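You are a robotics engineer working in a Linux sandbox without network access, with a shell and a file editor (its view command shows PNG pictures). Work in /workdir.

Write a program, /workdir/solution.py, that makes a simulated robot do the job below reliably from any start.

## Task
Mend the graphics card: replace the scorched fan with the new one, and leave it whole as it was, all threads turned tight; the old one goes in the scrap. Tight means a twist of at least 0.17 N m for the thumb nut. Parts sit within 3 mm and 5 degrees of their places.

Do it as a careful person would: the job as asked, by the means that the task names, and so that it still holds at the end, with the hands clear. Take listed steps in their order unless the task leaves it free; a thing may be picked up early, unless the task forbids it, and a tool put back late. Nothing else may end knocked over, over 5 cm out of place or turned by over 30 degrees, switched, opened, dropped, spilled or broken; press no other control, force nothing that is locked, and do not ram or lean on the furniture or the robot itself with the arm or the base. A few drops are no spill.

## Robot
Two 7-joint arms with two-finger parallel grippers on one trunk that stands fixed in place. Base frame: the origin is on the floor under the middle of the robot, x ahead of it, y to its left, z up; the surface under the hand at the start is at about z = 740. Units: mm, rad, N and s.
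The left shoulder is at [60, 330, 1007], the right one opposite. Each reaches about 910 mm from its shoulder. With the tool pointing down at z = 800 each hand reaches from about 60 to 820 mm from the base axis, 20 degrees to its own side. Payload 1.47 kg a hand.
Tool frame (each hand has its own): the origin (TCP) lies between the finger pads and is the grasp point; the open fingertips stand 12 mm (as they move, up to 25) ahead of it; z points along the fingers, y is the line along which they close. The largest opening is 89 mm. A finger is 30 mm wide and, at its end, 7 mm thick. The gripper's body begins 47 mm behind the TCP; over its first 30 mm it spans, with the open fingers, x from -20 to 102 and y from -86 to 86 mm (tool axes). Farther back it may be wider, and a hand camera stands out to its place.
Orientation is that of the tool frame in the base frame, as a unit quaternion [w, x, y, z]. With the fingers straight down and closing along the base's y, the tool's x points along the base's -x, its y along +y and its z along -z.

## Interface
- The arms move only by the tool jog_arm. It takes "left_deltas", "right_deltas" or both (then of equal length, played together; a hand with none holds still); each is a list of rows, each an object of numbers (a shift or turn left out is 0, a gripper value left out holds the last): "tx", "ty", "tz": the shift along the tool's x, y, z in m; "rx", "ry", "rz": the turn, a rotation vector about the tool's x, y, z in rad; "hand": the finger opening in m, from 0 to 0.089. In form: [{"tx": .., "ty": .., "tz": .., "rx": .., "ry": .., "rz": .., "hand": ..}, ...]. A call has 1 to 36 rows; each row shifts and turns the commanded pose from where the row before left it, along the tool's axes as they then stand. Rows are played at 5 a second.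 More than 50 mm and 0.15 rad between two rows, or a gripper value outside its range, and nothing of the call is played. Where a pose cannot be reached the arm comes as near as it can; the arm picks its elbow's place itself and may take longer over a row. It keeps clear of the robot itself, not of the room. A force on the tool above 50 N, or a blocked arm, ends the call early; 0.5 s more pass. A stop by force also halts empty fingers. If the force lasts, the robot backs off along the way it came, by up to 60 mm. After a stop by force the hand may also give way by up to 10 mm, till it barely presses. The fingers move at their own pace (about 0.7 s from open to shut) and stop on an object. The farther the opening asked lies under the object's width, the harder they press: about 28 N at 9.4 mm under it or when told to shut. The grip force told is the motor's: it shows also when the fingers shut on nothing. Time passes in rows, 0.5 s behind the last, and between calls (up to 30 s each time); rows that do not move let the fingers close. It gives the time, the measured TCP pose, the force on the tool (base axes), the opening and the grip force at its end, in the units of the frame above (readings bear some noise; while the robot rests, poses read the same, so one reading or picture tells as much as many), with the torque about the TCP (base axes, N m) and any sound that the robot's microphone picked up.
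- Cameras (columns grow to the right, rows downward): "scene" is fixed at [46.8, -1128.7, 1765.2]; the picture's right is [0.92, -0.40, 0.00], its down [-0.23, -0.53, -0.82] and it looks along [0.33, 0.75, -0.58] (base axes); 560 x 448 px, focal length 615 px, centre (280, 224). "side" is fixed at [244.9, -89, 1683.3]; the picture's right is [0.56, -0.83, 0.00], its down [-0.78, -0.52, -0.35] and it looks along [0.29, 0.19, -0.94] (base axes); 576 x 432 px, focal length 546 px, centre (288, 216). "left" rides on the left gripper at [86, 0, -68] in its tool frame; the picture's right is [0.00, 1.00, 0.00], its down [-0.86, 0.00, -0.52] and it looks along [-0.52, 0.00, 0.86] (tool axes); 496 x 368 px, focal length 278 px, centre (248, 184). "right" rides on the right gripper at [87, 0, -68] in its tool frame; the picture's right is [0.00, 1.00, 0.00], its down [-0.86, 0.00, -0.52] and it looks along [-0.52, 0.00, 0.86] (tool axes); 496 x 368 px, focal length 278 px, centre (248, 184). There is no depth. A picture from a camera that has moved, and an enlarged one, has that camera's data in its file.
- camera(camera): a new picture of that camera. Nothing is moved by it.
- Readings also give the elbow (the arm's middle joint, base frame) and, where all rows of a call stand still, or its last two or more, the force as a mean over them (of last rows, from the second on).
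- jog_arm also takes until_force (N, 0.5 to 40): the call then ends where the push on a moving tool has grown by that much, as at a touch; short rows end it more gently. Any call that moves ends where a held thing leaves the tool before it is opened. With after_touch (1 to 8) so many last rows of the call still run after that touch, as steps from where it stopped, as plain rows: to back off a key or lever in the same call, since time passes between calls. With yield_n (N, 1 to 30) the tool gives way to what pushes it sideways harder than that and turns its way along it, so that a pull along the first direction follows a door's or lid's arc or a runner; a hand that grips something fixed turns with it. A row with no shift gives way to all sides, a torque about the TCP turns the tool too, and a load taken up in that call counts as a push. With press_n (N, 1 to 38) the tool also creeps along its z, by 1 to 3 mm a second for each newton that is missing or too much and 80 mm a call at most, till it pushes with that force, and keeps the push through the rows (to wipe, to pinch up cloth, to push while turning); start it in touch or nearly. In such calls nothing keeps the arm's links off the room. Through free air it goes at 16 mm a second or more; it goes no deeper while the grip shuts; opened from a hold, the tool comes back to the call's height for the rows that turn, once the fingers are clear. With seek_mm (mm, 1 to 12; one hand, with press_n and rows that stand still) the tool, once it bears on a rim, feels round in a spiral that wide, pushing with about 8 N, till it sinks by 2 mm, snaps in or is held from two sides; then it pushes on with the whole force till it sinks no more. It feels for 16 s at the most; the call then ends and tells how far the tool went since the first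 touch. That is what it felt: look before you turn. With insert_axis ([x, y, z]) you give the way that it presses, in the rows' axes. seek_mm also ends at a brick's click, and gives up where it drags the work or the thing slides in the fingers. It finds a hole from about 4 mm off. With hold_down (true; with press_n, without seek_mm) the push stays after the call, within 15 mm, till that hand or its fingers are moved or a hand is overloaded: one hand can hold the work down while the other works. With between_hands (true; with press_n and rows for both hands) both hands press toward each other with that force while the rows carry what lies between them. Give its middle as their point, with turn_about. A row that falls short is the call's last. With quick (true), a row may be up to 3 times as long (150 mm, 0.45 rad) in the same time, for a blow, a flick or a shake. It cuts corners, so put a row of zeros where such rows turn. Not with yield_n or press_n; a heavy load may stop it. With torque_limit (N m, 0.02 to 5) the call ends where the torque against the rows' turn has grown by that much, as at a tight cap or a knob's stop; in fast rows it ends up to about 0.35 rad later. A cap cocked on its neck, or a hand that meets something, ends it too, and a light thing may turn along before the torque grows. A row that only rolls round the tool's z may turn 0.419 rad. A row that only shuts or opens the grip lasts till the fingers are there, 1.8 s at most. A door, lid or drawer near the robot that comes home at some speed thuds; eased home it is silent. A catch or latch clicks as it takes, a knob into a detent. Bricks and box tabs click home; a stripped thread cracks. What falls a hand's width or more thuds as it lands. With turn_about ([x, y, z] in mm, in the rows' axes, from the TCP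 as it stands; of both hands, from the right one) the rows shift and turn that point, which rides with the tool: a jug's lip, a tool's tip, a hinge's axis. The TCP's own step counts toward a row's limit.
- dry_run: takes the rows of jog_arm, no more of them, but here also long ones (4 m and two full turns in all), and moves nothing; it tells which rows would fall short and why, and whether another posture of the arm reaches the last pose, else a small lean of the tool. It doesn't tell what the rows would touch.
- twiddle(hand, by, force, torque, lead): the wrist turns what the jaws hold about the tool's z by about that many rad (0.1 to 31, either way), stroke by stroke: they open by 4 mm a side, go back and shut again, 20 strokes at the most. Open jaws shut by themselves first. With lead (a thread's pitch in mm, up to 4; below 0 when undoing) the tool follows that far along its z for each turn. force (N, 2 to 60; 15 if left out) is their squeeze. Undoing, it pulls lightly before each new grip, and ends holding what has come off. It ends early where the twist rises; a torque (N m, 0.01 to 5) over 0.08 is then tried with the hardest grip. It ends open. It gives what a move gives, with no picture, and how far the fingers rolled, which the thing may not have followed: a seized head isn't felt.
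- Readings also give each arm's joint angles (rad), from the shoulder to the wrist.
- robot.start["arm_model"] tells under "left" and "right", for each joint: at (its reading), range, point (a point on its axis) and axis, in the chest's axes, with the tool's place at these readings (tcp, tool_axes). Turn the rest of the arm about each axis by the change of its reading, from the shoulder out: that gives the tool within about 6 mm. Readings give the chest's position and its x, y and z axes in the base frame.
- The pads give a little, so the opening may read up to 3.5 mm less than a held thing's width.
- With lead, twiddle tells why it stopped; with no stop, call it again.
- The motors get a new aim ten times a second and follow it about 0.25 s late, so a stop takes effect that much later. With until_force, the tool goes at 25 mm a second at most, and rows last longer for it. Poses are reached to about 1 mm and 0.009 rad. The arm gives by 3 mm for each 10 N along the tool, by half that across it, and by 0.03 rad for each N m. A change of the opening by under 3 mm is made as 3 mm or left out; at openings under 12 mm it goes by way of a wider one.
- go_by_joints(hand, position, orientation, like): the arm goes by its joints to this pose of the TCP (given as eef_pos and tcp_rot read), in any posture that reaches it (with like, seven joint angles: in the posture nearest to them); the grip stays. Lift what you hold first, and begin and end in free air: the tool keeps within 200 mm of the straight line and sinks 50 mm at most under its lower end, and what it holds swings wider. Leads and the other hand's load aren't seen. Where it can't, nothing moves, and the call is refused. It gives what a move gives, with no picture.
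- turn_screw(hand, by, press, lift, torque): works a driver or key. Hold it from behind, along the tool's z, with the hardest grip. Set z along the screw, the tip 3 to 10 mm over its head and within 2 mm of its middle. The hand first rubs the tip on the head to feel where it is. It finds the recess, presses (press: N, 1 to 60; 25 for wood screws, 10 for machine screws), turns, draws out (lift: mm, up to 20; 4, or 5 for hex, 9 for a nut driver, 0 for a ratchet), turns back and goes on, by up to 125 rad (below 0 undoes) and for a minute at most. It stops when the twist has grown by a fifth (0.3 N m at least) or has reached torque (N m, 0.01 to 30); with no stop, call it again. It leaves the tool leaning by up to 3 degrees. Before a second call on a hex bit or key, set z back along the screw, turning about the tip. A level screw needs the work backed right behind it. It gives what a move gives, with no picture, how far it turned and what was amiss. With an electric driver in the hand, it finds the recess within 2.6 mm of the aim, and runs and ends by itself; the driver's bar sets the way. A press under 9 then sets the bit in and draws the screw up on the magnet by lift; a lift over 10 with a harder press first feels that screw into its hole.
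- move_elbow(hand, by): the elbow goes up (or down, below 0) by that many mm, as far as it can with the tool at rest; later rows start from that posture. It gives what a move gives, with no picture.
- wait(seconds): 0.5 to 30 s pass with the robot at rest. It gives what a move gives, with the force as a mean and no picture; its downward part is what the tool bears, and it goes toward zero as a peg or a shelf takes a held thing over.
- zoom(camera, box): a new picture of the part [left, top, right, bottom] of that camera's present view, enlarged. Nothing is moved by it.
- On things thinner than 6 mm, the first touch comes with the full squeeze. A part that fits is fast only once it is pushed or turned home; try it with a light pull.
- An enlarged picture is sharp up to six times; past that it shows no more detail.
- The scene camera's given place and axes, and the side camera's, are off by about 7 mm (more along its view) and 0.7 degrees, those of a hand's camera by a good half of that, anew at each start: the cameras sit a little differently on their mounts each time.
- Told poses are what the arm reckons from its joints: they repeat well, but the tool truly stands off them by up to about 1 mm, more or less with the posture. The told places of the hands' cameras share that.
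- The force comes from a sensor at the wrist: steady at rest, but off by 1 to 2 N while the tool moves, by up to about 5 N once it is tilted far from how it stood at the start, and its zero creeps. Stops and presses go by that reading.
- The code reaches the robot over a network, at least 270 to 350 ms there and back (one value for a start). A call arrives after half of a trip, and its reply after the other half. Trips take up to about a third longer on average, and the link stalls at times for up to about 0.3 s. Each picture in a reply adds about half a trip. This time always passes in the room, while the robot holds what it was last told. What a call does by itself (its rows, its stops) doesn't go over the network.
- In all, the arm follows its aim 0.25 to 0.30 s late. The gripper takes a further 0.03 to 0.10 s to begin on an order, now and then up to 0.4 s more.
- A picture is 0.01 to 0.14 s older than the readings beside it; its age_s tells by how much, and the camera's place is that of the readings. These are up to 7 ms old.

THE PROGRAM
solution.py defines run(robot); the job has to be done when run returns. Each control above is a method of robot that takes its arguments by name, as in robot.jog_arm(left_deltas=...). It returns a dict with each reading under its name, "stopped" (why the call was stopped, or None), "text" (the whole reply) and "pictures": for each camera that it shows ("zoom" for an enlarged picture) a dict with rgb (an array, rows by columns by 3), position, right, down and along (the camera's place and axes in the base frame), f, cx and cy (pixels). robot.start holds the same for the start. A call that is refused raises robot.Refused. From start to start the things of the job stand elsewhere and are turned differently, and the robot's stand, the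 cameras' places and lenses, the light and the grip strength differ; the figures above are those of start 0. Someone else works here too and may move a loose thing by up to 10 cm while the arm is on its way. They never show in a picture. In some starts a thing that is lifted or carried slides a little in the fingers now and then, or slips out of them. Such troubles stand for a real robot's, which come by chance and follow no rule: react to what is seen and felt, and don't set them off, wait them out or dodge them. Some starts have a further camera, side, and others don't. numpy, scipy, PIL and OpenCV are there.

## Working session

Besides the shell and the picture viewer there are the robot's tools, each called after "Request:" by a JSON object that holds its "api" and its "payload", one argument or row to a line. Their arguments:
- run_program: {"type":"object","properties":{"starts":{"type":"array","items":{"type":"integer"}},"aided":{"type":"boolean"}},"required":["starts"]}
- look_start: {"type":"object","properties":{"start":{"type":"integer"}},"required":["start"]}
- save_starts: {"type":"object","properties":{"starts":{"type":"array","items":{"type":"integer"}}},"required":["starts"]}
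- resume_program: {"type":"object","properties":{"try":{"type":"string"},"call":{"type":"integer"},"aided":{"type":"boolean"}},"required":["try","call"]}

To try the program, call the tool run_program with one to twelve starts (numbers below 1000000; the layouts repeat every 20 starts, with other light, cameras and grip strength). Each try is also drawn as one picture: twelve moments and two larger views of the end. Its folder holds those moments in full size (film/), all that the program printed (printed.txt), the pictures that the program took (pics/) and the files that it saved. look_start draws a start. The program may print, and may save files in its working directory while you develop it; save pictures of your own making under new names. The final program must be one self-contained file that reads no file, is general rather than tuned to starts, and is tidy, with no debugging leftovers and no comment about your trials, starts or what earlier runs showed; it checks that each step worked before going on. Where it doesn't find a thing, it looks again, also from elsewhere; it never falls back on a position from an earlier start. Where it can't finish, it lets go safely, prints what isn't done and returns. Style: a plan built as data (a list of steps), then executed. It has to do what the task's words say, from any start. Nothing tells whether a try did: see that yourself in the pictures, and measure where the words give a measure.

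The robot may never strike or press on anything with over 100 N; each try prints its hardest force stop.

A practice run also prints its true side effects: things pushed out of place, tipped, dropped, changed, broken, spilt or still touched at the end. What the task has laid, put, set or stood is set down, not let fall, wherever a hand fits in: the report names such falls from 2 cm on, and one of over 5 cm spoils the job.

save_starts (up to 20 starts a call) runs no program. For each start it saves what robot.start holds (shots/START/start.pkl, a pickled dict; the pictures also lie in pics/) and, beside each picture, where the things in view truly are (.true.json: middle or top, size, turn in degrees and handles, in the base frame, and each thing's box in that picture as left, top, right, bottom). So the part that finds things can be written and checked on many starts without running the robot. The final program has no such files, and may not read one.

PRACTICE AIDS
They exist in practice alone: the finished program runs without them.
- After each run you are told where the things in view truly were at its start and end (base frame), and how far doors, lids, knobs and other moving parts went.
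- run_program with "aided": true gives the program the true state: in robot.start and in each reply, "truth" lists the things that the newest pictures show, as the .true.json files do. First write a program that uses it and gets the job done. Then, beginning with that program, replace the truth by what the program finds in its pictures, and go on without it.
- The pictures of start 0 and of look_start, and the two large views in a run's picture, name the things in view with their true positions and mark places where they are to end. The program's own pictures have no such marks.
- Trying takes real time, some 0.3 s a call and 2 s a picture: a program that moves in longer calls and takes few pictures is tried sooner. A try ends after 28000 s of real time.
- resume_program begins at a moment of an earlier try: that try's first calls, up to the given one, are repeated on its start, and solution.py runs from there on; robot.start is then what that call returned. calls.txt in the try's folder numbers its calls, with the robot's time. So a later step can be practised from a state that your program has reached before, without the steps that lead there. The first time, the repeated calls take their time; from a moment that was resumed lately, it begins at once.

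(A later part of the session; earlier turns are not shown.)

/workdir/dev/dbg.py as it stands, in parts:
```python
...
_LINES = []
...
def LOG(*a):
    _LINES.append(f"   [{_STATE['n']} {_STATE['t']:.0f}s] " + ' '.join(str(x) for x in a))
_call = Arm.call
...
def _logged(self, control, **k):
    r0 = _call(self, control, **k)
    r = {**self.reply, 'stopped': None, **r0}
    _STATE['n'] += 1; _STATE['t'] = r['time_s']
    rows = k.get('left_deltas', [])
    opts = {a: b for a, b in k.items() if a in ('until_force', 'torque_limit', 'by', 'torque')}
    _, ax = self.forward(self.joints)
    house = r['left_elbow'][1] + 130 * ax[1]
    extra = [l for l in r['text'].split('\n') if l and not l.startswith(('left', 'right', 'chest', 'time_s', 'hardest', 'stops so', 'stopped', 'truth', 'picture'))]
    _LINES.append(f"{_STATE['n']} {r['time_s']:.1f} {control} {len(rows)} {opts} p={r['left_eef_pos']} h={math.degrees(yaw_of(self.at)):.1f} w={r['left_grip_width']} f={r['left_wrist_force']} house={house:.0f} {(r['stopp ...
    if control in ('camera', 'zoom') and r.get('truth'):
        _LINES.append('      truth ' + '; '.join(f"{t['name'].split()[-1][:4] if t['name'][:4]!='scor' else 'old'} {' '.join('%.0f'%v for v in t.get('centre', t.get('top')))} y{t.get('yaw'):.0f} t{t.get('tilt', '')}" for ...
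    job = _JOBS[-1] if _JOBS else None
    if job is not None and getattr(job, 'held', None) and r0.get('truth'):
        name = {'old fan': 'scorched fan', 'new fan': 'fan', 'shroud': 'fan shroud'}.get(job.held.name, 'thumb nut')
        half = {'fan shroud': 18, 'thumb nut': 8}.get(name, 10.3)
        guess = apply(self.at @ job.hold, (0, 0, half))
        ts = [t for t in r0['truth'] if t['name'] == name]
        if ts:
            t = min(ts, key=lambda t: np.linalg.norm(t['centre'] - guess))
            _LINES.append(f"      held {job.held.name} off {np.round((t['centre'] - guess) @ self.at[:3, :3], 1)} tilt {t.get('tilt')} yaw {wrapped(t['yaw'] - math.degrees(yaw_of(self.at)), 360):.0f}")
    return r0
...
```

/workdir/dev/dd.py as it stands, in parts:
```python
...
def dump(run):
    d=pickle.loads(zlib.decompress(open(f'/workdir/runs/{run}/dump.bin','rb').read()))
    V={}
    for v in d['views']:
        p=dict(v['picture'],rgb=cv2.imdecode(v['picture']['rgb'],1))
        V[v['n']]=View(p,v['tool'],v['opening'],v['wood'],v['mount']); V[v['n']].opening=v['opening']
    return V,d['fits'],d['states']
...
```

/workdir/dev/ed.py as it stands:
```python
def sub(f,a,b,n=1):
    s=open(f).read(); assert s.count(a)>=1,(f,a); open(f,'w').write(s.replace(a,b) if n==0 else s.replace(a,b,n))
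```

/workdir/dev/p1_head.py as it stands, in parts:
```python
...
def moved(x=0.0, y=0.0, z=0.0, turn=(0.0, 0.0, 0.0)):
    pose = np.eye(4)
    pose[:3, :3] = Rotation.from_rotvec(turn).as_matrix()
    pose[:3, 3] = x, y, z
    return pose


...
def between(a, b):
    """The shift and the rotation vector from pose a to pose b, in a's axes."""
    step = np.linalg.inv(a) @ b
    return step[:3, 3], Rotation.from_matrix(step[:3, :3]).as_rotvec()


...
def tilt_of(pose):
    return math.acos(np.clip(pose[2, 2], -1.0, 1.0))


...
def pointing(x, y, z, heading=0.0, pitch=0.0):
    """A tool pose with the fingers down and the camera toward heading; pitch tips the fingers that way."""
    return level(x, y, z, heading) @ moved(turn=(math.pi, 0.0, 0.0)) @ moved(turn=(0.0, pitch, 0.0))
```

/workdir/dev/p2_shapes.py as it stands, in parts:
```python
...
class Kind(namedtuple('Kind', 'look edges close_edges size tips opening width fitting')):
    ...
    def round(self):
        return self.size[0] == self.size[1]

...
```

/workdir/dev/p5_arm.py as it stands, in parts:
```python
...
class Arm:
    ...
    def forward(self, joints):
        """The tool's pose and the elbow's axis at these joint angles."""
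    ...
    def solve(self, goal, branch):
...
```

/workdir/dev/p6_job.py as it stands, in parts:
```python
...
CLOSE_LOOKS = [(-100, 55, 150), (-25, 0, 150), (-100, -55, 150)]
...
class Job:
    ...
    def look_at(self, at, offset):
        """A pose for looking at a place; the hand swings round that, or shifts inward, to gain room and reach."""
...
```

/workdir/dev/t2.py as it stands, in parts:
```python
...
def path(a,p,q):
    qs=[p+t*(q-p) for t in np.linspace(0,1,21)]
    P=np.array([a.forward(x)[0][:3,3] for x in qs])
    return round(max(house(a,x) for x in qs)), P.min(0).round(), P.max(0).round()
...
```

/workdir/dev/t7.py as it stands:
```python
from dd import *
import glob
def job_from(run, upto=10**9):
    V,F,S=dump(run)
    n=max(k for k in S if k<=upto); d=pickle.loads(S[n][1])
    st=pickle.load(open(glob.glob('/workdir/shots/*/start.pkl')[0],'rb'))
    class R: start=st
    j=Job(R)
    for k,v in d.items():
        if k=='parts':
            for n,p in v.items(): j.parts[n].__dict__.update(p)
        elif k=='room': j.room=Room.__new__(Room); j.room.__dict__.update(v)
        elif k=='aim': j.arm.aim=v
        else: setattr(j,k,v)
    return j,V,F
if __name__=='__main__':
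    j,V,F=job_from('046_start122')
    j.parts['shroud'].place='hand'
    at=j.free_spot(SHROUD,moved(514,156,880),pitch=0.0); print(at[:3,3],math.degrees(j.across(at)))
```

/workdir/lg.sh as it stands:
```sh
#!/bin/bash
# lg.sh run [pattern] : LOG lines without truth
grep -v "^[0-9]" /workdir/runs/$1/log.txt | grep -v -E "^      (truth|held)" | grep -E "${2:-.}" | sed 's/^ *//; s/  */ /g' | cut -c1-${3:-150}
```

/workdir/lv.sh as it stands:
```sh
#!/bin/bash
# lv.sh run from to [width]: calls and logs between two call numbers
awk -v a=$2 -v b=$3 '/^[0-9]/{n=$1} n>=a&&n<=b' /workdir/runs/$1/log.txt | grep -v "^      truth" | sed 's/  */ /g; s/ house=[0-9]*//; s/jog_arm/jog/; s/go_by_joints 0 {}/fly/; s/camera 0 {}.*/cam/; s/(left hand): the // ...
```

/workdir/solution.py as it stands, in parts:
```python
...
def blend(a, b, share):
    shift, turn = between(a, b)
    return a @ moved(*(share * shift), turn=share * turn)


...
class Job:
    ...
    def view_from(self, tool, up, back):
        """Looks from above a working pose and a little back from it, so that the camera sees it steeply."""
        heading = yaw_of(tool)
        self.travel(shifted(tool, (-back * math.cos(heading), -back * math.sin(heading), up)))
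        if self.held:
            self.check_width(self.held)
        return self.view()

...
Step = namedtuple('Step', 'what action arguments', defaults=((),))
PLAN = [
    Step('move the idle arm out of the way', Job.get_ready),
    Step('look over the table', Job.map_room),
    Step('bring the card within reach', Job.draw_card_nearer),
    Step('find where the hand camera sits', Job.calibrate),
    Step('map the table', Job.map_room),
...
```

Request:
{"api": "run_program", "payload": {
  "starts": [130,134,135,136,137,138],
  "aided": true
}}

```text
start 130: the program ran to its end; ended at 1315 s after 600 calls; force stops 0; side effects: none; picture: runs/049_start130/film.png
truly, at the start (base frame, mm): graphics card middle [708.0, 214.0, 769.0], turned -95.0 degrees; fan shroud middle [710.0, 213.0, 784.0], turned -95.0 degrees; fan middle [517.0, 219.0, 750.0], turned 129.0 degrees; fan middle [706.0, 166.0, 778.0], turned -95.0 degrees; thumb nut middle [668.0, 217.0, 794.0], turned -95.0 degrees; thumb nut middle [751.0, 210.0, 794.0], turned -95.0 degrees; scorched fan middle [714.0, 260.0, 778.0], turned -95.0 degrees; scrap top [541.0, -54.0, 744.0], turned 101.0 degrees; scrap tray middle [541.0, -54.0, 750.0], turned -79.0 degrees; key switch middle [570.0, -165.0, 748.0], turned -90.0 degrees; key switch middle [620.0, -165.0, 748.0], turned -90.0 degrees; key switch middle [570.0, -215.0, 748.0], turned -90.0 degrees; key switch middle [620.0, -215.0, 748.0], turned -90.0 degrees; keypad circuit board middle [480.0, -265.0, 763.0], turned -90.0 degrees; key switch middle [670.0, -165.0, 748.0], turned -90.0 degrees; board rest middle [480.0, -265.0, 747.0], turned -90.0 degrees
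truly, at the end (base frame, mm): graphics card middle [706.0, 214.0, 769.0], turned -95.0 degrees; fan shroud middle [707.0, 212.0, 784.0], turned -94.0 degrees; fan middle [517.0, 219.0, 750.0], turned 129.0 degrees; fan middle [704.0, 166.0, 778.0], turned -95.0 degrees; thumb nut middle [591.0, 172.0, 748.0], turned 13.0 degrees; thumb nut middle [592.0, 268.0, 748.0], turned -136.0 degrees; scorched fan middle [712.0, 260.0, 778.0], turned -84.0 degrees; scrap top [541.0, -54.0, 744.0], turned 101.0 degrees; keypad circuit board middle [480.0, -265.0, 763.0], turned -90.0 degrees; scrap tray middle [541.0, -54.0, 750.0], turned -79.0 degrees; switch plate middle [480.0, -435.0, 756.0], turned -90.0 degrees; board rest middle [480.0, -265.0, 747.0], turned -90.0 degrees; plate rest middle [480.0, -435.0, 747.0], turned -90.0 degrees; key switch middle [570.0, -165.0, 748.0], turned -90.0 degrees; key switch middle [620.0, -165.0, 748.0], turned -90.0 degrees; key switch middle [570.0, -215.0, 748.0], turned -90.0 degrees
While trying to drop: dropped.
While trying to drop: the far nut is nowhere to be seen.
While trying to drop: dropped.
While trying to drop: dropped.
While trying to drop: the far nut is not in the fingers.
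While trying to drop: dropped.
While trying to drop: dropped.
While trying to drop: the far nut is not in the fingers.
While trying to drop: the arm did not get there: None.
While trying to drop: the far nut is not in the fingers.
While trying to drop: the arm did not get there: None.
While trying to drop: the far nut is not in the fingers.
While trying to drop: dropped.
Done: the new fan is in, both nuts are tight and the scorched fan is in the scrap.

start 134: the program ran to its end; ended at 1268 s after 553 calls; force stops 0; side effects: none; picture: runs/049_start134/film.png
truly, at the start (base frame, mm): graphics card middle [642.0, 97.0, 769.0], turned -87.0 degrees; fan shroud middle [644.0, 96.0, 784.0], turned -87.0 degrees; fan middle [651.0, 325.0, 750.0], turned 64.0 degrees; fan middle [646.0, 49.0, 778.0], turned -87.0 degrees; thumb nut middle [602.0, 94.0, 794.0], turned -87.0 degrees; thumb nut middle [686.0, 99.0, 794.0], turned -87.0 degrees; scorched fan middle [641.0, 143.0, 778.0], turned -87.0 degrees; scrap top [562.0, -124.0, 744.0], turned 90.0 degrees; scrap tray middle [562.0, -124.0, 750.0], turned -90.0 degrees; key switch middle [570.0, -215.0, 748.0], turned -90.0 degrees; keypad circuit board middle [480.0, -315.0, 763.0], turned -90.0 degrees; key switch middle [570.0, -265.0, 748.0], turned -90.0 degrees; key switch middle [620.0, -215.0, 748.0], turned -90.0 degrees; key switch middle [620.0, -265.0, 748.0], turned -90.0 degrees; key switch middle [670.0, -215.0, 748.0], turned -90.0 degrees; key switch middle [670.0, -265.0, 748.0], turned -90.0 degrees
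truly, at the end (base frame, mm): graphics card middle [639.0, 99.0, 769.0], turned -86.0 degrees; fan shroud middle [640.0, 98.0, 784.0], turned -87.0 degrees; fan middle [651.0, 325.0, 750.0], turned 64.0 degrees; fan middle [645.0, 51.0, 778.0], turned -100.0 degrees; thumb nut middle [599.0, 252.0, 748.0], turned 18.0 degrees; thumb nut middle [620.0, 61.0, 791.0], turned -86.0 degrees; scorched fan middle [638.0, 145.0, 778.0], turned -88.0 degrees; scrap top [562.0, -124.0, 744.0], turned 90.0 degrees; keypad circuit board middle [480.0, -315.0, 763.0], turned -90.0 degrees; switch plate middle [480.0, -485.0, 756.0], turned -90.0 degrees; plate rest middle [480.0, -485.0, 747.0], turned -90.0 degrees; key switch middle [570.0, -265.0, 748.0], turned -90.0 degrees; key switch middle [570.0, -215.0, 748.0], turned -90.0 degrees; key switch middle [620.0, -265.0, 748.0], turned -90.0 degrees; macro pad case middle [623.0, -400.0, 750.0], turned -90.0 degrees; key switch middle [620.0, -215.0, 748.0], turned -90.0 degrees
While trying to drop: dropped.
While trying to drop: dropped.
While trying to drop: dropped.
While trying to drop: dropped.
While trying to drop: dropped.
While trying to drop: dropped.
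While trying to drop: the far nut is not in the fingers.
While trying to drop: the far nut is not in the fingers.
While trying to drop: the far nut is not in the fingers.
While trying to drop: the far nut is not in the fingers.
While trying to drop: the far nut is not in the fingers.
Not done: drop.

start 135: the program ran to its end; ended at 1136 s after 496 calls; force stops 0; side effects: none; picture: runs/049_start135/film.png
truly, at the start (base frame, mm): graphics card middle [562.0, 205.0, 769.0], turned -89.0 degrees; fan shroud middle [564.0, 204.0, 784.0], turned -89.0 degrees; fan middle [625.0, 404.0, 750.0], turned -174.0 degrees; fan middle [564.0, 157.0, 778.0], turned -89.0 degrees; thumb nut middle [522.0, 204.0, 794.0], turned -89.0 degrees; thumb nut middle [606.0, 205.0, 794.0], turned -89.0 degrees; scorched fan middle [563.0, 251.0, 778.0], turned -89.0 degrees; scrap top [717.0, 42.0, 744.0], turned 93.0 degrees; key switch middle [620.0, -115.0, 748.0], turned -90.0 degrees; key switch middle [670.0, -115.0, 748.0], turned -90.0 degrees; key switch middle [620.0, -165.0, 748.0], turned -90.0 degrees; scrap tray middle [717.0, 42.0, 750.0], turned -87.0 degrees; key switch middle [670.0, -165.0, 748.0], turned -90.0 degrees; key switch middle [720.0, -115.0, 748.0], turned -90.0 degrees; keypad circuit board middle [530.0, -215.0, 763.0], turned -90.0 degrees; key switch middle [720.0, -165.0, 748.0], turned -90.0 degrees
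truly, at the end (base frame, mm): graphics card middle [558.0, 206.0, 769.0], turned -87.0 degrees; fan shroud middle [561.0, 206.0, 784.0], turned -86.0 degrees; fan middle [625.0, 404.0, 750.0], turned -174.0 degrees; fan middle [562.0, 158.0, 778.0], turned -89.0 degrees; thumb nut middle [527.0, 45.0, 748.0], turned -3.0 degrees; thumb nut middle [606.0, 33.0, 748.0], turned -66.0 degrees; scorched fan middle [558.0, 253.0, 778.0], turned -88.0 degrees; scrap top [717.0, 42.0, 744.0], turned 93.0 degrees; switch plate middle [530.0, -385.0, 756.0], turned -90.0 degrees; plate rest middle [530.0, -385.0, 747.0], turned -90.0 degrees; keypad circuit board middle [530.0, -215.0, 763.0], turned -90.0 degrees; key switch middle [620.0, -115.0, 748.0], turned -90.0 degrees; key switch middle [620.0, -165.0, 748.0], turned -90.0 degrees; key switch middle [670.0, -115.0, 748.0], turned -90.0 degrees; scrap tray middle [717.0, 42.0, 750.0], turned -87.0 degrees; key switch middle [670.0, -165.0, 748.0], turned -90.0 degrees
While trying to drop: dropped.
While trying to drop: dropped.
While trying to drop: dropped.
While trying to drop: dropped.
While trying to drop: dropped.
While trying to drop: dropped.
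Done: the new fan is in, both nuts are tight and the scorched fan is in the scrap.

start 136: the program ran to its end; ended at 1253 s after 580 calls; force stops 1, the hardest at 50 N; side effects: none; picture: runs/049_start136/film.png
truly, at the start (base frame, mm): graphics card middle [433.0, 198.0, 769.0], turned -92.0 degrees; fan shroud middle [435.0, 197.0, 784.0], turned -92.0 degrees; fan middle [593.0, 220.0, 750.0], turned -111.0 degrees; fan middle [433.0, 150.0, 778.0], turned -92.0 degrees; thumb nut middle [393.0, 199.0, 794.0], turned -92.0 degrees; thumb nut middle [477.0, 196.0, 794.0], turned -92.0 degrees; scorched fan middle [437.0, 244.0, 778.0], turned -92.0 degrees; scrap top [622.0, 59.0, 744.0], turned 142.0 degrees; key switch middle [520.0, -115.0, 748.0], turned -90.0 degrees; key switch middle [570.0, -115.0, 748.0], turned -90.0 degrees; key switch middle [520.0, -165.0, 748.0], turned -90.0 degrees; key switch middle [570.0, -165.0, 748.0], turned -90.0 degrees; keypad circuit board middle [430.0, -215.0, 763.0], turned -90.0 degrees; key switch middle [620.0, -115.0, 748.0], turned -90.0 degrees; scrap tray middle [622.0, 59.0, 750.0], turned -38.0 degrees; key switch middle [620.0, -165.0, 748.0], turned -90.0 degrees
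truly, at the end (base frame, mm): graphics card middle [433.0, 203.0, 769.0], turned -92.0 degrees; fan shroud middle [436.0, 201.0, 784.0], turned -92.0 degrees; fan middle [600.0, 224.0, 750.0], turned -112.0 degrees; fan middle [433.0, 155.0, 778.0], turned -73.0 degrees; thumb nut middle [545.0, 140.0, 750.0], turned 1.0 degrees; thumb nut middle [664.0, 168.0, 748.0], turned 35.0 degrees; scorched fan middle [437.0, 248.0, 778.0], turned -93.0 degrees; scrap top [622.0, 58.0, 744.0], turned 142.0 degrees; switch plate middle [430.0, -385.0, 756.0], turned -90.0 degrees; plate rest middle [430.0, -385.0, 747.0], turned -90.0 degrees; keypad circuit board middle [430.0, -215.0, 763.0], turned -90.0 degrees; key switch middle [520.0, -115.0, 748.0], turned -90.0 degrees; key switch middle [570.0, -115.0, 748.0], turned -90.0 degrees; scrap tray middle [622.0, 58.0, 750.0], turned -38.0 degrees; key switch middle [520.0, -165.0, 748.0], turned -90.0 degrees; key switch middle [620.0, -115.0, 748.0], turned -90.0 degrees
While trying to drop: dropped.
While trying to drop: the fingers met something on the way to the far nut.
While trying to drop: the fingers met something on the way to the far nut.
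While trying to drop: the fingers met something on the way to the far nut.
While trying to drop: dropped.
While trying to drop: dropped.
While trying to drop: the arm was stopped: stopped (left hand): the force on the tool passed its limit at 50 N (the readings are from after the stop); the commanded pose is now the measured one.
While trying to drop: dropped.
While trying to drop: the far nut is not in the fingers.
While trying to drop: the far nut is not in the fingers.
While trying to drop: the far nut is not in the fingers.
While trying to drop: the arm did not get there: None.
While trying to drop: dropped.
While trying to drop: dropped.
Done: the new fan is in, both nuts are tight and the scorched fan is in the scrap.

start 137: the program ran to its end; ended at 1158 s after 529 calls; force stops 0; side effects: none; picture: runs/049_start137/film.png
truly, at the start (base frame, mm): graphics card middle [536.0, 179.0, 769.0], turned -80.0 degrees; fan shroud middle [538.0, 179.0, 784.0], turned -80.0 degrees; fan middle [493.0, 417.0, 750.0], turned -125.0 degrees; fan middle [547.0, 133.0, 778.0], turned -80.0 degrees; thumb nut middle [497.0, 171.0, 794.0], turned -80.0 degrees; thumb nut middle [579.0, 186.0, 794.0], turned -80.0 degrees; scorched fan middle [530.0, 225.0, 778.0], turned -80.0 degrees; scrap top [498.0, -48.0, 744.0], turned 100.0 degrees; scrap tray middle [498.0, -48.0, 750.0], turned -80.0 degrees; key switch middle [570.0, -165.0, 748.0], turned -90.0 degrees; key switch middle [520.0, -165.0, 748.0], turned -90.0 degrees; key switch middle [620.0, -165.0, 748.0], turned -90.0 degrees; key switch middle [570.0, -215.0, 748.0], turned -90.0 degrees; key switch middle [520.0, -215.0, 748.0], turned -90.0 degrees; key switch middle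 [620.0, -215.0, 748.0], turned -90.0 degrees; gold knob middle [675.0, -190.0, 748.0], turned -90.0 degrees
truly, at the end (base frame, mm): graphics card middle [532.0, 180.0, 769.0], turned -79.0 degrees; fan shroud middle [536.0, 180.0, 784.0], turned -77.0 degrees; fan middle [493.0, 417.0, 750.0], turned -125.0 degrees; fan middle [543.0, 133.0, 778.0], turned -74.0 degrees; thumb nut middle [431.0, 157.0, 748.0], turned 4.0 degrees; thumb nut middle [679.0, 280.0, 748.0], turned 138.0 degrees; scorched fan middle [525.0, 226.0, 778.0], turned -79.0 degrees; scrap top [498.0, -48.0, 744.0], turned 100.0 degrees; keypad circuit board middle [430.0, -265.0, 763.0], turned -90.0 degrees; switch plate middle [430.0, -435.0, 756.0], turned -90.0 degrees; scrap tray middle [498.0, -48.0, 750.0], turned -80.0 degrees; plate rest middle [430.0, -435.0, 747.0], turned -90.0 degrees; key switch middle [520.0, -165.0, 748.0], turned -90.0 degrees; key switch middle [520.0, -215.0, 748.0], turned -90.0 degrees; key switch middle [570.0, -165.0, 748.0], turned -90.0 degrees; macro pad case middle [572.0, -350.0, 750.0], turned -90.0 degrees
While trying to drop: dropped.
While trying to drop: the far nut does not come off.
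While trying to drop: dropped.
While trying to drop: dropped.
While trying to drop: dropped.
While trying to drop: dropped.
While trying to drop: the far nut is not in the fingers.
While trying to drop: dropped.
Done: the new fan is in, both nuts are tight and the scorched fan is in the scrap.

start 138: the program ran to its end; ended at 575 s after 208 calls; force stops 0; side effects: none; picture: runs/049_start138/film.png
truly, at the start (base frame, mm): graphics card middle [574.0, 117.0, 769.0], turned -103.0 degrees; fan shroud middle [576.0, 116.0, 784.0], turned -103.0 degrees; fan middle [687.0, 374.0, 750.0], turned 114.0 degrees; fan middle [566.0, 70.0, 778.0], turned -103.0 degrees; thumb nut middle [535.0, 125.0, 794.0], turned -103.0 degrees; thumb nut middle [617.0, 106.0, 794.0], turned -103.0 degrees; scorched fan middle [587.0, 162.0, 778.0], turned -103.0 degrees; scrap top [689.0, -123.0, 744.0], turned 90.0 degrees; key switch middle [570.0, -215.0, 748.0], turned -90.0 degrees; key switch middle [620.0, -215.0, 748.0], turned -90.0 degrees; key switch middle [570.0, -265.0, 748.0], turned -90.0 degrees; scrap tray middle [689.0, -123.0, 750.0], turned -90.0 degrees; keypad circuit board middle [480.0, -315.0, 763.0], turned -90.0 degrees; key switch middle [670.0, -215.0, 748.0], turned -90.0 degrees; key switch middle [620.0, -265.0, 748.0], turned -90.0 degrees; key switch middle [670.0, -265.0, 748.0], turned -90.0 degrees
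truly, at the end (base frame, mm): graphics card middle [571.0, 120.0, 769.0], turned -102.0 degrees; fan shroud middle [571.0, 119.0, 784.0], turned -101.0 degrees; fan middle [687.0, 374.0, 750.0], turned 114.0 degrees; fan middle [562.0, 73.0, 778.0], turned -102.0 degrees; thumb nut middle [471.0, 151.0, 748.0], turned 5.0 degrees; thumb nut middle [613.0, 110.0, 799.0], turned 38.0 degrees; scorched fan middle [582.0, 165.0, 778.0], turned -103.0 degrees; scrap top [689.0, -123.0, 744.0], turned 90.0 degrees; keypad circuit board middle [480.0, -315.0, 763.0], turned -90.0 degrees; switch plate middle [480.0, -485.0, 756.0], turned -90.0 degrees; plate rest middle [480.0, -485.0, 747.0], turned -90.0 degrees; key switch middle [570.0, -265.0, 748.0], turned -90.0 degrees; key switch middle [570.0, -215.0, 748.0], turned -90.0 degrees; key switch middle [620.0, -265.0, 748.0], turned -90.0 degrees; macro pad case middle [622.0, -400.0, 750.0], turned -90.0 degrees; key switch middle [620.0, -215.0, 748.0], turned -90.0 degrees
While trying to drop: dropped.
While trying to drop: the far nut does not come off.
While trying to drop: the far nut does not come off.
While trying to drop: the far nut does not come off.
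While trying to drop: the far nut does not come off.
While trying to drop: the far nut does not come off.
Not done: drop; drop; drop; drop; drop; drop.
```

```bash
cd /workdir; for s in 136 138 134; do echo == $s; ./lg.sh 049_start$s "DROP|RECOV|SETBACK|inspect far|take up|turn over|set down|hold|measure" 150 | grep -v "SETBACK dropped" | sed -n '/DROP/,$p' | sed 's/ [0-9]*s\]/]/; s/far nut //; s/\. / /g; s/\.\]/]/g; s/\.0\b//g' | (if [ $s = 134 ]; then tail -32; else head -75; fi); done
```

```text
== 136
[119] DROP from [-0 41 62] to [540, 183, 748] 0 [ 11 107 8]
[135] inspect [538 184 740] [539.1 183.6 750.4] 0 259 0.98
[143] RECOVERED table [539 184 740] [540, 183, 748] 0 [ 8 107 8]
[146] measure [539.25 183.44 739.5 ] -32.44 d [ 0.19 -0.12 0 ] 1 33
[148] SETBACK the fingers met something on the way to the far nut
[158] inspect [538 186 740] [538.8 184.8 750.4] 0 238 0.89
[167] measure [538.86 184.61 739.5 ] 63.23 d [ 0.08 -0.23 0 ] 1 33
[169] SETBACK the fingers met something on the way to the far nut
[179] inspect [538 186 740] [538.7 185 750.4] 0 259 0.97
[188] measure [538.67 184.77 739.5 ] -123.54 d [-0.07 -0.19 0 ] 1 33
[190] SETBACK the fingers met something on the way to the far nut
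[200] inspect [538 186 740] [538.9 185 750.4] 0 265 0.98
[209] measure [538.68 184.68 739.5 ] -80.25 d [-0.17 -0.32 0 ] 1 33
[212] hold [ 0.41 0.44 28.8 ] 23.6
[217] DROP from [13 32 72] to [521, 188, 751] 90 [ 5 88 12]
[232] inspect [518 188 740] [519.1 186.3 751.5] 90 246 0.82
[232] take up [520 179 770] [-86 15] 0 1.3
[237] hold [-11.69 -4.19 22.21] 24.9
[238] turn over [30 55] [664 172] 1
[245] set down [656 160] True 0.36
[254] inspect [658 172 740] [658.8 171.7 750.4] 0 315 0.99
[262] RECOVERED table [659 172 740] [660, 171, 748] 0 [ 8 228 8]
[265] measure [659.34 171.72 739.5 ] 11.07 d [0.5 0.03 0 ] 1 33
[268] hold [ 1.00e-02 -2.80e-01 2.79e+01] 23.9
[273] DROP from [16 7 74] to [458, 163, 789] 90 [36 28 50]
[277] SETBACK the arm was stopped: stopped (left hand): the force on the tool passed its limit at 50 N (the readings are from after the stop); th
[295] inspect [456 164 772] [453.3 162.7 789.4] 127.5 251 0.8
[295] take up [450 156 814] [-115 15] 0 0
[300] hold [-5.36 -6.67 24.74] 11.2
[301] turn over [86 55] [448 44] 0.9
[308] set down [431 26] True 4.61
[317] inspect [444 44 740] [445.3 43.4 751.5] 90 248 0.78
[317] take up [449 38 770] [-56 15] 0 0
[322] hold [-12.3 2.53 22.23] 23.9
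[323] turn over [25 55] [448 36] 0.7
[330] set down [436 27] True 0.46
[339] inspect [446 34 740] [446.6 34.2 750.4] 0 252 1
[347] RECOVERED table [447 34 740] [447, 33, 748] 0 [169 18 8]
[350] measure [446.89 34 739.5 ] 148.28 d [ 0.3 -0.17 0 ] 1 33
[353] hold [-3.70e-01 -1.00e-02 2.85e+01] 23.6
[358] DROP from [43 10 73] to [439, 128, 789] 90 [74 7 50]
[373] inspect [438 130 772] [438.2 130 786.6] 133.2 289 0.9
[373] take up [438 137 814] [93 15] 0 0
[378] SETBACK the is not in the fingers
[388] inspect [440 130 772] [439.5 130.3 786.7] 132.5 278 0.93
[388] take up [439 137 814] [93 15] 0 0
[393] SETBACK the is not in the fingers
[403] inspect [440 130 772] [439.4 130.5 785.5] 133.9 264 0.9
[403] take up [438 137 814] [98 15] 0 0
[408] SETBACK the is not in the fingers
[411] SETBACK the arm did not get there: None
[421] inspect [442 130 772] [440.9 130.5 786.4] 131.9 266 0.92
[421] take up [439 137 814] [104 15] 0 0
[425] hold [-5.81 8.08 23.03] 24.3
[426] turn over [75 55] [440 44] 0.8
[432] set down [422 28] True 0.56
[441] inspect [436 38 740] [435.4 38.7 750.4] 0 240 0.99
[449] RECOVERED table [435 39 740] [436, 38, 748] 0 [164 3 8]
[452] measure [435.55 38.91 739.5 ] -119 d [0.14 0.23 0 ] 1 33
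[455] hold [-0.17 -0.27 28 ] 23.6
[462] DROP from [ 0 42 62] to [554, 170, 751] 90 [ 28 117 12]
[478] inspect [554 170 740] [556.7 172.2 751.8] 47 195 0.76
[478] take up [555 163 771] [77 0] 0 0
[484] hold [ 1.2 2.17 30.21] 16
[485] turn over [11 45] [664 172] 1
[491] set down [651 153] True 0.38
[500] inspect [664 174 740] [665.1 173.6 751.5] 90 250 0.82
[500] take up [671 170 770] [-29 15] 0 0
[505] hold [-12.68 -0.63 22.63] 22.4
[506] turn over [21 55] [672 172] 1
[513] set down [664 159] True 0.36
[522] inspect [670 172 740] [670 170.8 750.4] 0 296 1
[530] RECOVERED table [670 171 740] [671, 170, 748] 0 [ 25 234 8]
[533] measure [670.28 170.81 739.5 ] -137.77 d [0.28 0.01 0 ] 1 33
[536] hold [-0.43 0.05 28.7 ] 23.9
== 138
[119] DROP from [ 0 42 63] to [616, 109, 799] 0 [-0 42 59]
[129] inspect [618 110 788] [616.3 108.9 801.6] 3.6 382 0.87
[129] take up [618 108 821] [-15 0] 0 0
[133] hold [-1.9 0.62 30.38] 23.7
[136] SETBACK the does not come off
[146] inspect [616 110 788] [615.8 109.2 801.6] 3.9 369 0.86
[146] take up [618 109 821] [4 0] 0 0
[150] hold [-2.67 0.2 30.36] 23.7
[153] SETBACK the does not come off
[163] inspect [616 110 788] [615.6 109.3 799.8] 177.8 359 0.83
[163] take up [622 108 818] [-9 15] 0 0
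[167] hold [-4.87 0.09 9.7 ] 23.9
[170] SETBACK the does not come off
[180] inspect [616 110 788] [615.3 109.3 801.9] 5.6 372 0.86
[180] take up [617 109 821] [4 0] 0 0
[184] hold [-3.16 0.1 30.37] 23.7
[187] SETBACK the does not come off
[197] inspect [614 110 788] [614.3 109.2 801.8] 7.1 374 0.8
[197] take up [616 109 821] [-14 0] 0 0
[201] hold [-3.48 -0.05 30.33] 23.7
[204] SETBACK the does not come off
== 134
[390] set down [518 34] True 1.06
[399] inspect [526 42 740] [525.8 41.4 750.4] 0 288 1
[407] RECOVERED table [526 41 740] [526, 40, 748] 0 [ 47 -122 8]
[410] measure [525.7 41.24 739.5 ] -9.28 d [-0.06 -0.19 0 ] 1 33
[413] hold [ 0.34 0.39 27.7 ] 23.9
[420] DROP from [ 0 43 65] to [691, 111, 797] 89 [-6 50 58]
[430] inspect [690 114 788] [691.5 115.6 797.5] 90 310 0.79
[430] take up [696 121 816] [54 15] 0 0.3
[434] hold [-10.77 3.89 21.9 ] 24.8
[435] turn over [30 55] [536 76] 1
[441] set down [528 63] True 1.06
[450] inspect [536 72 740] [536.9 71.4 750.4] 0 277 1
[458] RECOVERED table [537 71 740] [537, 70, 748] 0 [ 18 -108 8]
[461] measure [536.85 71.26 739.5 ] -65.63 d [-0.04 -0.11 0 ] 1 33
[464] hold [1.20e-01 1.00e-02 2.85e+01] 23.2
[469] DROP from [15 7 74] to [619, 59, 791] 137 [ 38 -27 52]
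[484] inspect [622 62 772] [620.8 60.7 789.4] 137.5 427 0.98
[484] take up [626 56 814] [-39 15] 0 1
[488] hold [-7.48 4.75 23.3 ] 18
[489] SETBACK the is not in the fingers
[499] inspect [618 62 772] [618.7 61.1 787.2] 147.3 387 0.99
[499] take up [623 55 814] [-56 15] 0 0.3
[504] SETBACK the is not in the fingers
[514] inspect [620 64 772] [619.2 63.7 787.2] 149.2 374 0.99
[514] take up [621 57 814] [-74 15] 0 0
[519] SETBACK the is not in the fingers
[529] inspect [620 64 772] [620.9 63.4 787.9] 146.5 389 1
[529] take up [623 57 814] [-73 15] 0 0
[534] SETBACK the is not in the fingers
[544] inspect [622 64 772] [621.3 62.9 787.9] 141.9 415 0.99
[544] take up [623 56 814] [-73 15] 0 0
[549] SETBACK the is not in the fingers
```

```bash
cd /workdir; ./lv.sh 049_start136 143 150 150; ./lv.sh 049_start136 165 170 150; ./lv.sh 049_start136 207 213 150; echo; ./lv.sh 049_start136 268 281 170; echo;  ./lv.sh 049_start136 403 413 170; ./lg.sh 049_start136 "new fan" | head -5
```

```text
143 454.3 cam
 [143 454s] RECOVERED table [539. 184. 740.] [540.0, 183.0, 748.0] 0 [ 8. 107. 8.]
 [143 454s] STEP drop
144 459.1 jog 2 {} p=[489.4, -9.9, 1059.2] h=-0.3 w=31.9 f=[0.5, -0.1, -0.3] 
145 461.3 fly p=[511.0, 172.4, 837.7] h=23.1 w=31.9 f=[0.9, 0.0, 0.2] 
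146 461.3 cam
 [146 461s] measure far nut [539.25 183.44 739.5 ] -32.44 d [ 0.19 -0.12 0. ] 1.0 33
147 463.7 jog 5 {} p=[539.3, 183.2, 792.0] h=23.0 w=31.9 f=[0.1, 0.1, -0.3] 
148 465.8 jog 7 {'uf': 4} p=[539.1, 183.9, 778.7] h=23.1 w=31.9 f=[0.5, -0.2, -0.6] stopped in row 6 force on the tool changed by as much as was asked
 [148 466s] SETBACK the fingers met something on the way to the far nut
149 466.9 jog 1 {} p=[539.2, 183.8, 778.8] h=23.1 w=31.9 f=[0.6, -0.2, -0.4] 
150 468.4 jog 2 {} p=[539.0, 183.3, 779.4] h=23.1 w=38.0 f=[0.8, 0.4, 1.0] 
165 494.1 jog 2 {} p=[490.0, -9.8, 1059.1] h=0.1 w=31.9 f=[0.6, 0.0, -0.4] 
166 496.2 fly p=[510.9, 173.7, 837.3] h=23.2 w=31.9 f=[0.6, -0.2, -0.1] 
167 496.2 cam
 [167 496s] measure far nut [538.86 184.61 739.5 ] 63.23 d [ 0.08 -0.23 0. ] 1.0 33
168 498.6 jog 5 {} p=[538.4, 184.7, 791.9] h=23.1 w=31.9 f=[0.4, -0.4, -0.4] 
169 501.0 jog 7 {'uf': 4} p=[538.6, 185.2, 776.1] h=23.2 w=31.9 f=[0.5, -0.1, -0.2] stopped in row 7 force on the tool changed by as much as was asked
 [169 501s] SETBACK the fingers met something on the way to the far nut
170 502.1 jog 1 {} p=[538.8, 185.0, 776.2] h=23.2 w=31.9 f=[0.6, -0.1, -0.2] 
207 564.8 jog 2 {} p=[489.9, -10.2, 1059.8] h=-0.3 w=31.9 f=[0.3, -0.1, -0.6] 
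208 566.9 fly p=[510.5, 173.4, 838.0] h=23.1 w=31.9 f=[0.4, -0.3, -0.1] 
209 566.9 cam
 [209 567s] measure far nut [538.68 184.68 739.5 ] -80.25 d [-0.17 -0.32 0. ] 1.0 33
210 569.3 jog 5 {} p=[538.2, 184.9, 791.7] h=23.0 w=31.9 f=[0.8, -0.3, 0.0] 
211 571.6 jog 7 {'uf': 4} p=[538.6, 185.5, 768.9] h=23.1 w=31.9 f=[1.2, 0.6, 1.9] 
212 573.2 jog 2 {} p=[538.1, 184.8, 768.3] h=23.1 w=23.6 f=[0.6, -0.4, -0.1] 
 [212 573s] hold far nut [ 0.41 0.44 28.8 ] 23.6
213 575.5 jog 7 {} p=[538.2, 185.0, 835.8] h=23.1 w=23.6 f=[0.5, -0.3, -0.4] 
 held far nut off [ 1.2 0.3 -1. ] tilt 1 yaw 81

268 674.0 jog 2 {} p=[659.3, 171.5, 767.4] h=-8.8 w=23.9 f=[0.8, -0.4, 0.1] 
 [268 674s] hold far nut [ 1.00e-02 -2.80e-01 2.79e+01] 23.9
269 676.4 jog 7 {} p=[659.0, 172.0, 834.8] h=-8.8 w=23.9 f=[0.2, -0.3, -0.8] 
 held far nut off [ 0.9 0.1 -1.1] tilt 1 yaw 130
270 680.7 jog 17 {} p=[439.5, 184.9, 841.3] h=18.1 w=31.5 f=[0.5, -0.9, -0.5] 
 held far nut off [10.6 26.6 32.6] tilt 90 yaw 87
271 682.2 jog 2 {} p=[438.9, 185.5, 841.4] h=18.1 w=0.0 f=[0.4, -0.7, -0.3] 
 held far nut off [11. 27.3 32.7] tilt 90 yaw 87
272 682.2 cam
 held far nut off [11. 27.3 32.7] tilt 90 yaw 87
273 682.2 cam
 held far nut off [11. 27.3 32.7] tilt 90 yaw 87
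 [273 682s] DROP far nut from [16. 7. 74.] to [458.0, 163.0, 789.0] 90 [36. 28. 50.]
 [273 682s] SETBACK dropped
274 684.2 jog 1 {} p=[438.9, 185.5, 841.3] h=18.1 w=0.0 f=[0.4, -0.6, -0.3] 
 held far nut off [11. 27.3 32.6] tilt 90 yaw 87
275 685.7 jog 2 {} p=[438.9, 185.5, 841.3] h=18.1 w=6.1 f=[0.6, -0.8, -0.5] 
276 687.3 jog 2 {} p=[438.9, 185.5, 841.3] h=18.1 w=0.0 f=[0.4, -0.7, -0.2] 
277 689.0 fly p=[425.7, 193.7, 826.4] h=16.0 w=0.0 f=[0.4, -0.1, 0.9] stopped force on the tool passed its limit at 50 N (the readings are from 
 [277 689s] SETBACK the arm was stopped: stopped force on the tool passed its limit at 50 N (the readings are from after the stop); the commanded pose is now the measured
278 690.1 jog 1 {} p=[424.8, 194.3, 826.4] h=16.1 w=0.0 f=[0.7, -0.3, 0.1] 
279 691.6 jog 2 {} p=[425.2, 194.4, 827.0] h=16.1 w=5.5 f=[0.7, 0.2, 2.3] 
280 692.9 jog 1 {} p=[424.9, 194.2, 835.4] h=16.0 w=6.1 f=[0.7, -0.8, -0.6] 
281 694.4 jog 2 {} p=[425.0, 194.3, 835.5] h=16.0 w=0.0 f=[0.8, -0.8, -0.3] 

403 915.5 cam
 [403 916s] inspect guess far nut [440. 130. 772.] 0.9 7
 [403 916s] nut 160 [440.9 130.5 785.5] [-55. 0.]
 [403 916s] nut 213 [438.5 130.7 785.5] [25. 47.]
 [403 916s] nut 173 [438.1 129.9 785.5] [121. 90.]
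 [403 916s] nut 180 [439.2 130. 785.5] [ 97. 180.]
 [403 916s] nut 264 [439.4 130.5 773.3] [-224. 134.]
 [403 916s] inspect far nut [440. 130. 772.] [439.4 130.5 785.5] 133.9 264 0.9
 [403 916s] take up [438. 137. 814.] [98. 15.] 0 0.0
404 921.9 jog 2 {} p=[360.9, 71.0, 899.0] h=0.1 w=38.0 f=[0.4, -0.5, 0.0] 
405 924.1 fly p=[436.3, 149.0, 858.0] h=98.7 w=38.0 f=[0.3, -0.7, -0.1] 
406 928.2 jog 15 {'uf': 3} p=[438.4, 137.5, 815.4] h=98.5 w=38.0 f=[0.2, -0.8, 0.3] stopped in row 15 force on the tool changed by as much as was asked; the 
407 929.3 jog 1 {} p=[437.8, 138.9, 816.4] h=98.5 w=38.0 f=[0.4, -0.8, -0.2] 
408 931.2 jog 2 {} p=[441.7, 139.5, 821.6] h=98.7 w=0.0 f=[2.0, 0.8, 10.0] 
 [408 931s] SETBACK the far nut is not in the fingers
409 932.3 jog 1 {} p=[441.7, 139.4, 821.6] h=98.7 w=0.0 f=[1.6, 0.5, 9.9] 
410 934.7 jog 2 {} p=[441.7, 139.7, 822.3] h=98.7 w=6.1 f=[0.2, -0.3, 1.6] 
411 936.0 jog 2 {} p=[438.1, 138.3, 829.7] h=98.8 w=6.1 f=[0.1, -0.3, 0.1] 
 [411 936s] SETBACK the arm did not get there: None
412 937.1 jog 1 {} p=[438.1, 138.3, 829.5] h=98.8 w=6.1 f=[0.1, -0.2, 0.3] 
413 938.6 jog 2 {} p=[438.1, 138.3, 829.5] h=98.8 w=12.0 f=[0.3, -0.3, 0.2] 
[28 53s] STEP find the new fan
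[34 63s] find new fan [592. 222. 740.] 0.94
[40 72s] inspect guess new fan [592. 222. 740.] 0.94 0
[40 72s] inspect new fan [592. 222. 740.] [590.7 221.7 738.7] 6.6 0.85 flat 0.72 591 askew [592.1 221.3 739.4] 1.2 0.63 609
```

```bash
cd /workdir; for s in 130 137; do echo == $s; ./lg.sh 049_start$s "DROP|RECOV|SETBACK|inspect far|take up|find" 150 | grep -v "SETBACK dropped" | sed -n '/DROP/,$p' | sed 's/ [0-9]*s\]/]/; s/far nut //; s/\. / /g; s/\.\]/]/g; s/\.0\b//g' | head -62; done
```

```text
== 130
[117] DROP from [16 7 74] to [721, 209, 810] 0 [ 4 14 69]
[126] inspect [592 172 741] [594.3 175.8 757 ] 79.5 0 0.5
[132] find [592 172 741] 0.5
[138] inspect [592 172 741] [594 174.4 753.2] 47 0 0.5
[146] find [726 208 781] 0.35
[152] inspect [598 178 757] [597.3 175.9 758 ] 76.1 0 0.5
[152] find [696 216 781] 0.32
[158] inspect [592 172 741] [595.5 176 754.6] 111.9 2 0.5
[158] find [662 314 741] 0.28
[158] SETBACK the is nowhere to be seen
[167] inspect [592 172 741] [580.1 166.2 815.2] 78.6 0 0.5
[173] find [592 172 741] 0.5
[179] inspect [592 172 741] [593.9 173.9 751.3] 161.4 1 0.5
[187] find [726 208 781] 0.35
[193] inspect [724 208 789] [720.4 209.3 813.9] 3.5 136 0.51
[193] take up [722 209 833] [2 0] 0 0
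[210] inspect [600 244 741] [600.5 243 751.8] 0 272 1
[218] RECOVERED table [601 243 741] [601, 244, 748] 0 [ -21 -110 7]
[229] DROP from [ 3 -32 72] to [639, 227, 748] 0 [ -8 -70 7]
[244] inspect [640 228 741] [639.3 226.9 751.8] 0 246 0.89
[244] take up [630 228 771] [-8 0] 0 0
[263] inspect [600 244 741] [600.4 244.2 751.8] 0 275 1
[271] RECOVERED table [600 244 741] [600, 245, 748] 0 [ -22 -111 7]
[282] DROP from [ -5 -58 70] to [614, 202, 748] 180 [ 19 -93 7]
[297] inspect [614 202 741] [614 201.2 746 ] 180 285 0.95
[297] take up [615 194 769] [-82 15] 0 0
[303] SETBACK the is not in the fingers
[313] inspect [614 202 741] [614 201.2 746 ] 180 298 0.96
[313] take up [613 208 769] [95 15] 0 0
[334] inspect [594 240 741] [594.8 240.3 752.9] 90 264 0.88
[334] take up [597 247 771] [76 15] 0 0
[356] inspect [588 266 741] [589 265.4 751.8] 0 278 0.99
[364] RECOVERED table [589 265 741] [589, 266, 748] 0 [ -42 -124 7]
[375] DROP from [-24 -82 70] to [608, 256, 748] 0 [ -34 -104 7]
[384] inspect [608 256 741] [607.9 255.5 751.8] 0 188 1
[392] RECOVERED table [608 255 741] [608, 256, 748] 0 [ -34 -104 7]
[403] DROP from [ 9 -5 73] to [692, 244, 791] 138 [-30 -19 50]
[418] inspect [692 244 773] [692.4 245 792 ] 180 240 0.9
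[418] take up [694 252 815] [80 15] 0 0
[422] SETBACK the is not in the fingers
[425] SETBACK the arm did not get there: None
[435] inspect [694 242 773] [694.4 240.9 789.9] 145.4 304 0.84
[435] take up [695 248 815] [83 15] 0 0
[439] SETBACK the is not in the fingers
[442] SETBACK the arm did not get there: None
[452] inspect [694 238 773] [694 238.3 789.5] 127.1 302 0.87
[452] take up [697 247 812] [70 0] 0 0.7
[473] inspect [594 266 741] [595.1 266.6 752.9] 90 276 0.87
[473] take up [599 273 771] [60 15] 0 0
[495] inspect [590 272 741] [590.3 271 751.8] 0 267 1
[503] RECOVERED table [590 271 741] [590, 272, 748] 0 [ -48 -121 7]
[509] SETBACK the is not in the fingers
[525] inspect [508 302 741] [509.2 302.3 751.8] 0 275 0.99
[542] DROP from [15 7 74] to [699, 192, 789] 90 [21 -5 48]
[551] inspect [704 200 741] [700.7 191.6 782.8] 152.8 169 0.77
[551] take up [700 183 812] [-94 0] 0 0
[571] inspect [598 248 741] [598.5 249.4 753.2] 47 352 0.99
[571] take up [600 251 773] [58 0] 0 0
[592] inspect [592 268 741] [592.1 267.2 751.8] 0 277 1
[600] RECOVERED table [592 267 741] [592, 268, 748] 0 [ -44 -119 7]
== 137
[117] DROP from [15 7 74] to [549, 161, 789] 34 [21 10 50]
[126] inspect [552 158 771] [548.4 160.4 792.2] 35.6 330 0.7
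[126] take up [550 152 812] [-81 0] 0 0
[133] SETBACK the does not come off
[143] inspect [552 162 771] [547.1 160.7 789.2] 137.9 234 0.65
[143] take up [549 152 810] [-77 0] 0 0
[164] inspect [442 84 739] [443.7 83.8 750.9] 90 262 0.79
[164] take up [448 79 769] [-49 15] 0 0
[186] inspect [436 72 739] [436.6 72.1 749.8] 0 263 1
[194] RECOVERED table [437 72 739] [436, 71, 748] 0 [ 89 -118 9]
[205] DROP from [ 41 -39 71] to [478, 110, 748] 0 [ 59 -70 9]
[220] inspect [480 112 739] [478 110.5 749.8] 0 227 0.86
[220] take up [469 108 769] [15 0] 0 0
[241] inspect [442 84 739] [441.1 83.8 749.8] 0 263 0.99
[249] RECOVERED table [441 84 739] [441, 83, 748] 0 [ 79 -111 9]
[260] DROP from [21 -5 73] to [502, 131, 794] 0 [ 42 -42 55]
[275] inspect [502 132 787] [502.4 131.4 795.8] 0 345 0.72
[275] take up [503 130 815] [-68 0] 0 0
[292] inspect [440 84 739] [440.6 84.5 749.8] 0 263 1
[300] RECOVERED table [441 84 739] [440, 84, 748] 0 [ 77 -112 9]
[311] DROP from [15 7 74] to [514, 140, 787] 19 [ 35 -29 48]
[326] inspect [516 142 771] [514.5 140.7 789.4] 20.8 374 0.97
[326] take up [515 139 810] [-62 0] 0 0
[347] inspect [442 82 739] [442.8 81.6 749.8] 0 268 1
[355] RECOVERED table [443 82 739] [443, 81, 748] 0 [ 81 -109 9]
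[367] DROP from [ 0 42 74] to [563, 155, 792] 139 [29 22 53]
[382] inspect [564 154 771] [562.7 153.2 789.4] 139.5 405 0.98
[382] take up [563 146 813] [-88 15] 0 0
[388] SETBACK the is not in the fingers
[398] inspect [566 152 771] [563.8 152.6 787.7] 145.3 430 0.99
[398] take up [564 151 810] [-79 0] 0 0
[419] inspect [660 72 739] [661.6 72.7 750.9] 90 277 0.9
[419] take up [663 74 770] [52 0] 0 0
[441] inspect [666 70 739] [666 70.6 751.2] 47 341 0.98
[441] take up [667 72 771] [52 0] 0 0
[462] inspect [664 68 739] [663.9 67.8 749.8] 0 314 1
[470] RECOVERED table [664 68 739] [664, 67, 748] 0 [141 96 9]
[483] DROP from [-0 42 62] to [644, 276, 751] 90 [-66 128 12]
[499] inspect [642 278 739] [642.5 278.6 750.9] 90 259 0.88
[499] take up [640 285 769] [113 15] 0 0
[521] inspect [678 280 739] [678.8 279.7 749.8] 0 323 1
[529] RECOVERED table [679 280 739] [679, 280, 748] 0 [-62 163 9]
```

```bash
cd /workdir; ./lv.sh 049_start136 281 286 170; cd dev; cat > /tmp/t3.py <<'EOF'
import sys; sys.path.insert(0,'/workdir/dev')
from t7 import *
j,V,F=job_from('049_start136',270)
a=j.arm
start=pointing(438.9,185.5,841.3,math.radians(18.1),0)
a.joints=a.solve(start,1); print(a.joints)
near=moved(440,186,813)
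for off in CLOSE_LOOKS:
    g=j.look_at(near,off); q=a.solve(g,1)
    print(g[:3,3],math.degrees(math.pi-tilt_of(g)),q,between(g,a.forward(q)[0])[0])
    print(np.array([a.forward(a.joints+s*(q-a.joints))[0][:3,3] for s in np.linspace(0,1,11)]).T.round(0))
EOF
python3 /tmp/t3.py; grep -n "go_by_joints" /workdir/runs/049_start136/calls.txt | head -3
```

```text
281 694.4 jog 2 {} p=[425.0, 194.3, 835.5] h=16.0 w=0.0 f=[0.8, -0.8, -0.3] 
282 696.2 fly p=[407.1, 205.3, 851.7] h=11.8 w=0.0 f=[0.5, -0.4, -0.3] 
283 697.7 fly p=[389.2, 217.4, 867.5] h=8.1 w=0.0 f=[0.2, -0.3, -0.1] 
284 699.3 fly p=[353.8, 240.6, 898.1] h=0.1 w=0.0 f=[0.7, -0.2, -0.3] 
285 699.3 cam
286 701.4 fly p=[414.0, 185.7, 889.9] h=0.0 w=0.0 f=[0.6, -0.4, -0.3] 
[ 1.93  0.47 -1.58  2.41  0.65  0.85  0.2 ]
[355.47 241.   898.73] 22.918311805232925 [ 3.    0.9  -2.49  2.99  0.62  0.62 -0.05] [ 0.05 -0.02  0.01]
[[439. 429. 421. 412. 405. 397. 389. 381. 373. 365. 356.]
 [185. 198. 209. 218. 226. 233. 238. 241. 243. 243. 241.]
 [841. 843. 847. 854. 862. 871. 879. 887. 893. 897. 899.]]
[415.  186.  889.5] 28.64788975654116 [ 2.81  0.58 -2.18  2.84  0.65  0.29  0.05] [0. 0. 0.]
[[439. 437. 436. 434. 432. 430. 428. 425. 422. 419. 415.]
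 [185. 187. 188. 188. 189. 189. 189. 188. 188. 187. 186.]
 [841. 843. 847. 851. 855. 861. 866. 872. 878. 884. 889.]]
[355.47 131.   898.73] 22.918311805232925 [ 3.    0.73 -2.2   2.8   0.58  0.58  0.3 ] [0.17 0.03 0.12]
[[439. 430. 422. 414. 406. 398. 391. 382. 374. 365. 356.]
 [185. 181. 177. 173. 168. 163. 157. 151. 145. 138. 131.]
 [841. 843. 846. 851. 856. 863. 870. 877. 884. 892. 899.]]
3:3 8.3 s go_by_joints
4:4 13.1 s go_by_joints
5:5 15.4 s go_by_joints
```

```bash
cd /workdir/dev && cat > /tmp/e3.py <<'EOF'
from ed import sub
sub('dbg.py', '''    r0 = _call(self, control, **k)
''', '''    _before = self.joints
    r0 = _call(self, control, **k)
    if control == 'go_by_joints':
        _low = lambda q: min(self.forward(_before + s * (q - _before))[0][2, 3] for s in np.linspace(0, 1, 21))
        _LINES.append(f"      joints off {abs(self.joints - k['like']).max():.2f} low {_low(np.array(k['like'])):.0f} true low {_low(self.joints):.0f} from {np.round(_before, 2).tolist()} like {np.round(k['like'], 2).tolist()} got {np.round(self.joints, 2).tolist()}")
''')
EOF
python3 - <<'EOF'
import sys; sys.path.insert(0,'/workdir/dev')
exec(open('/tmp/e3.py').read())
EOF
sed -i 's/(truth|held)/(truth|held|joints)/' ../lg.sh; sed -i 's/grep -v "^      truth"/grep -v -E "^      (truth|joints)"/' ../lv.sh
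python3 - <<'EOF'
import sys; sys.path.insert(0,'/workdir/dev')
from build import source
import subprocess
from dd import dump
V,F,S=dump('049_start136'); print(sorted(S))
EOF
python3 build.py 049_start136 262 && cat >> ../solution.py <<'EOF'
def _exp(job):
    a = job.arm
    LOG('joints', a.joints)
    near = moved(439, 185, 813)
    for off in CLOSE_LOOKS[:1]:
        g = job.look_at(near, off); q = a.solve(g, 1)
        LOG(np.round(g[:3, 3]), np.round(q, 2), np.array([a.forward(a.joints + s * (q - a.joints))[0][:3, 3] for s in np.linspace(0, 1, 11)]).T.round(0).tolist())
        g = blend(a.at, g, 0.5); q = a.solve(g, 1)
        LOG(np.round(g[:3, 3]), np.round(q, 2), np.array([a.forward(a.joints + s * (q - a.joints))[0][:3, 3] for s in np.linspace(0, 1, 11)]).T.round(0).tolist())
    a.aim = a.at
    job.view_from(job.look_at(near, CLOSE_LOOKS[0]), 0, 0)
PLAN[:] = [Step('exp', _exp)]
ATTEMPTS = 1
EOF
```

```text
[0, 4, 10, 21, 28, 40, 72]Traceback (most recent call last):
  File "/workdir/dev/build.py", line 16, in <module>
    n=int(sys.argv[2]); i,blob=st[n]
                               ~~^^^
KeyError: 262
```

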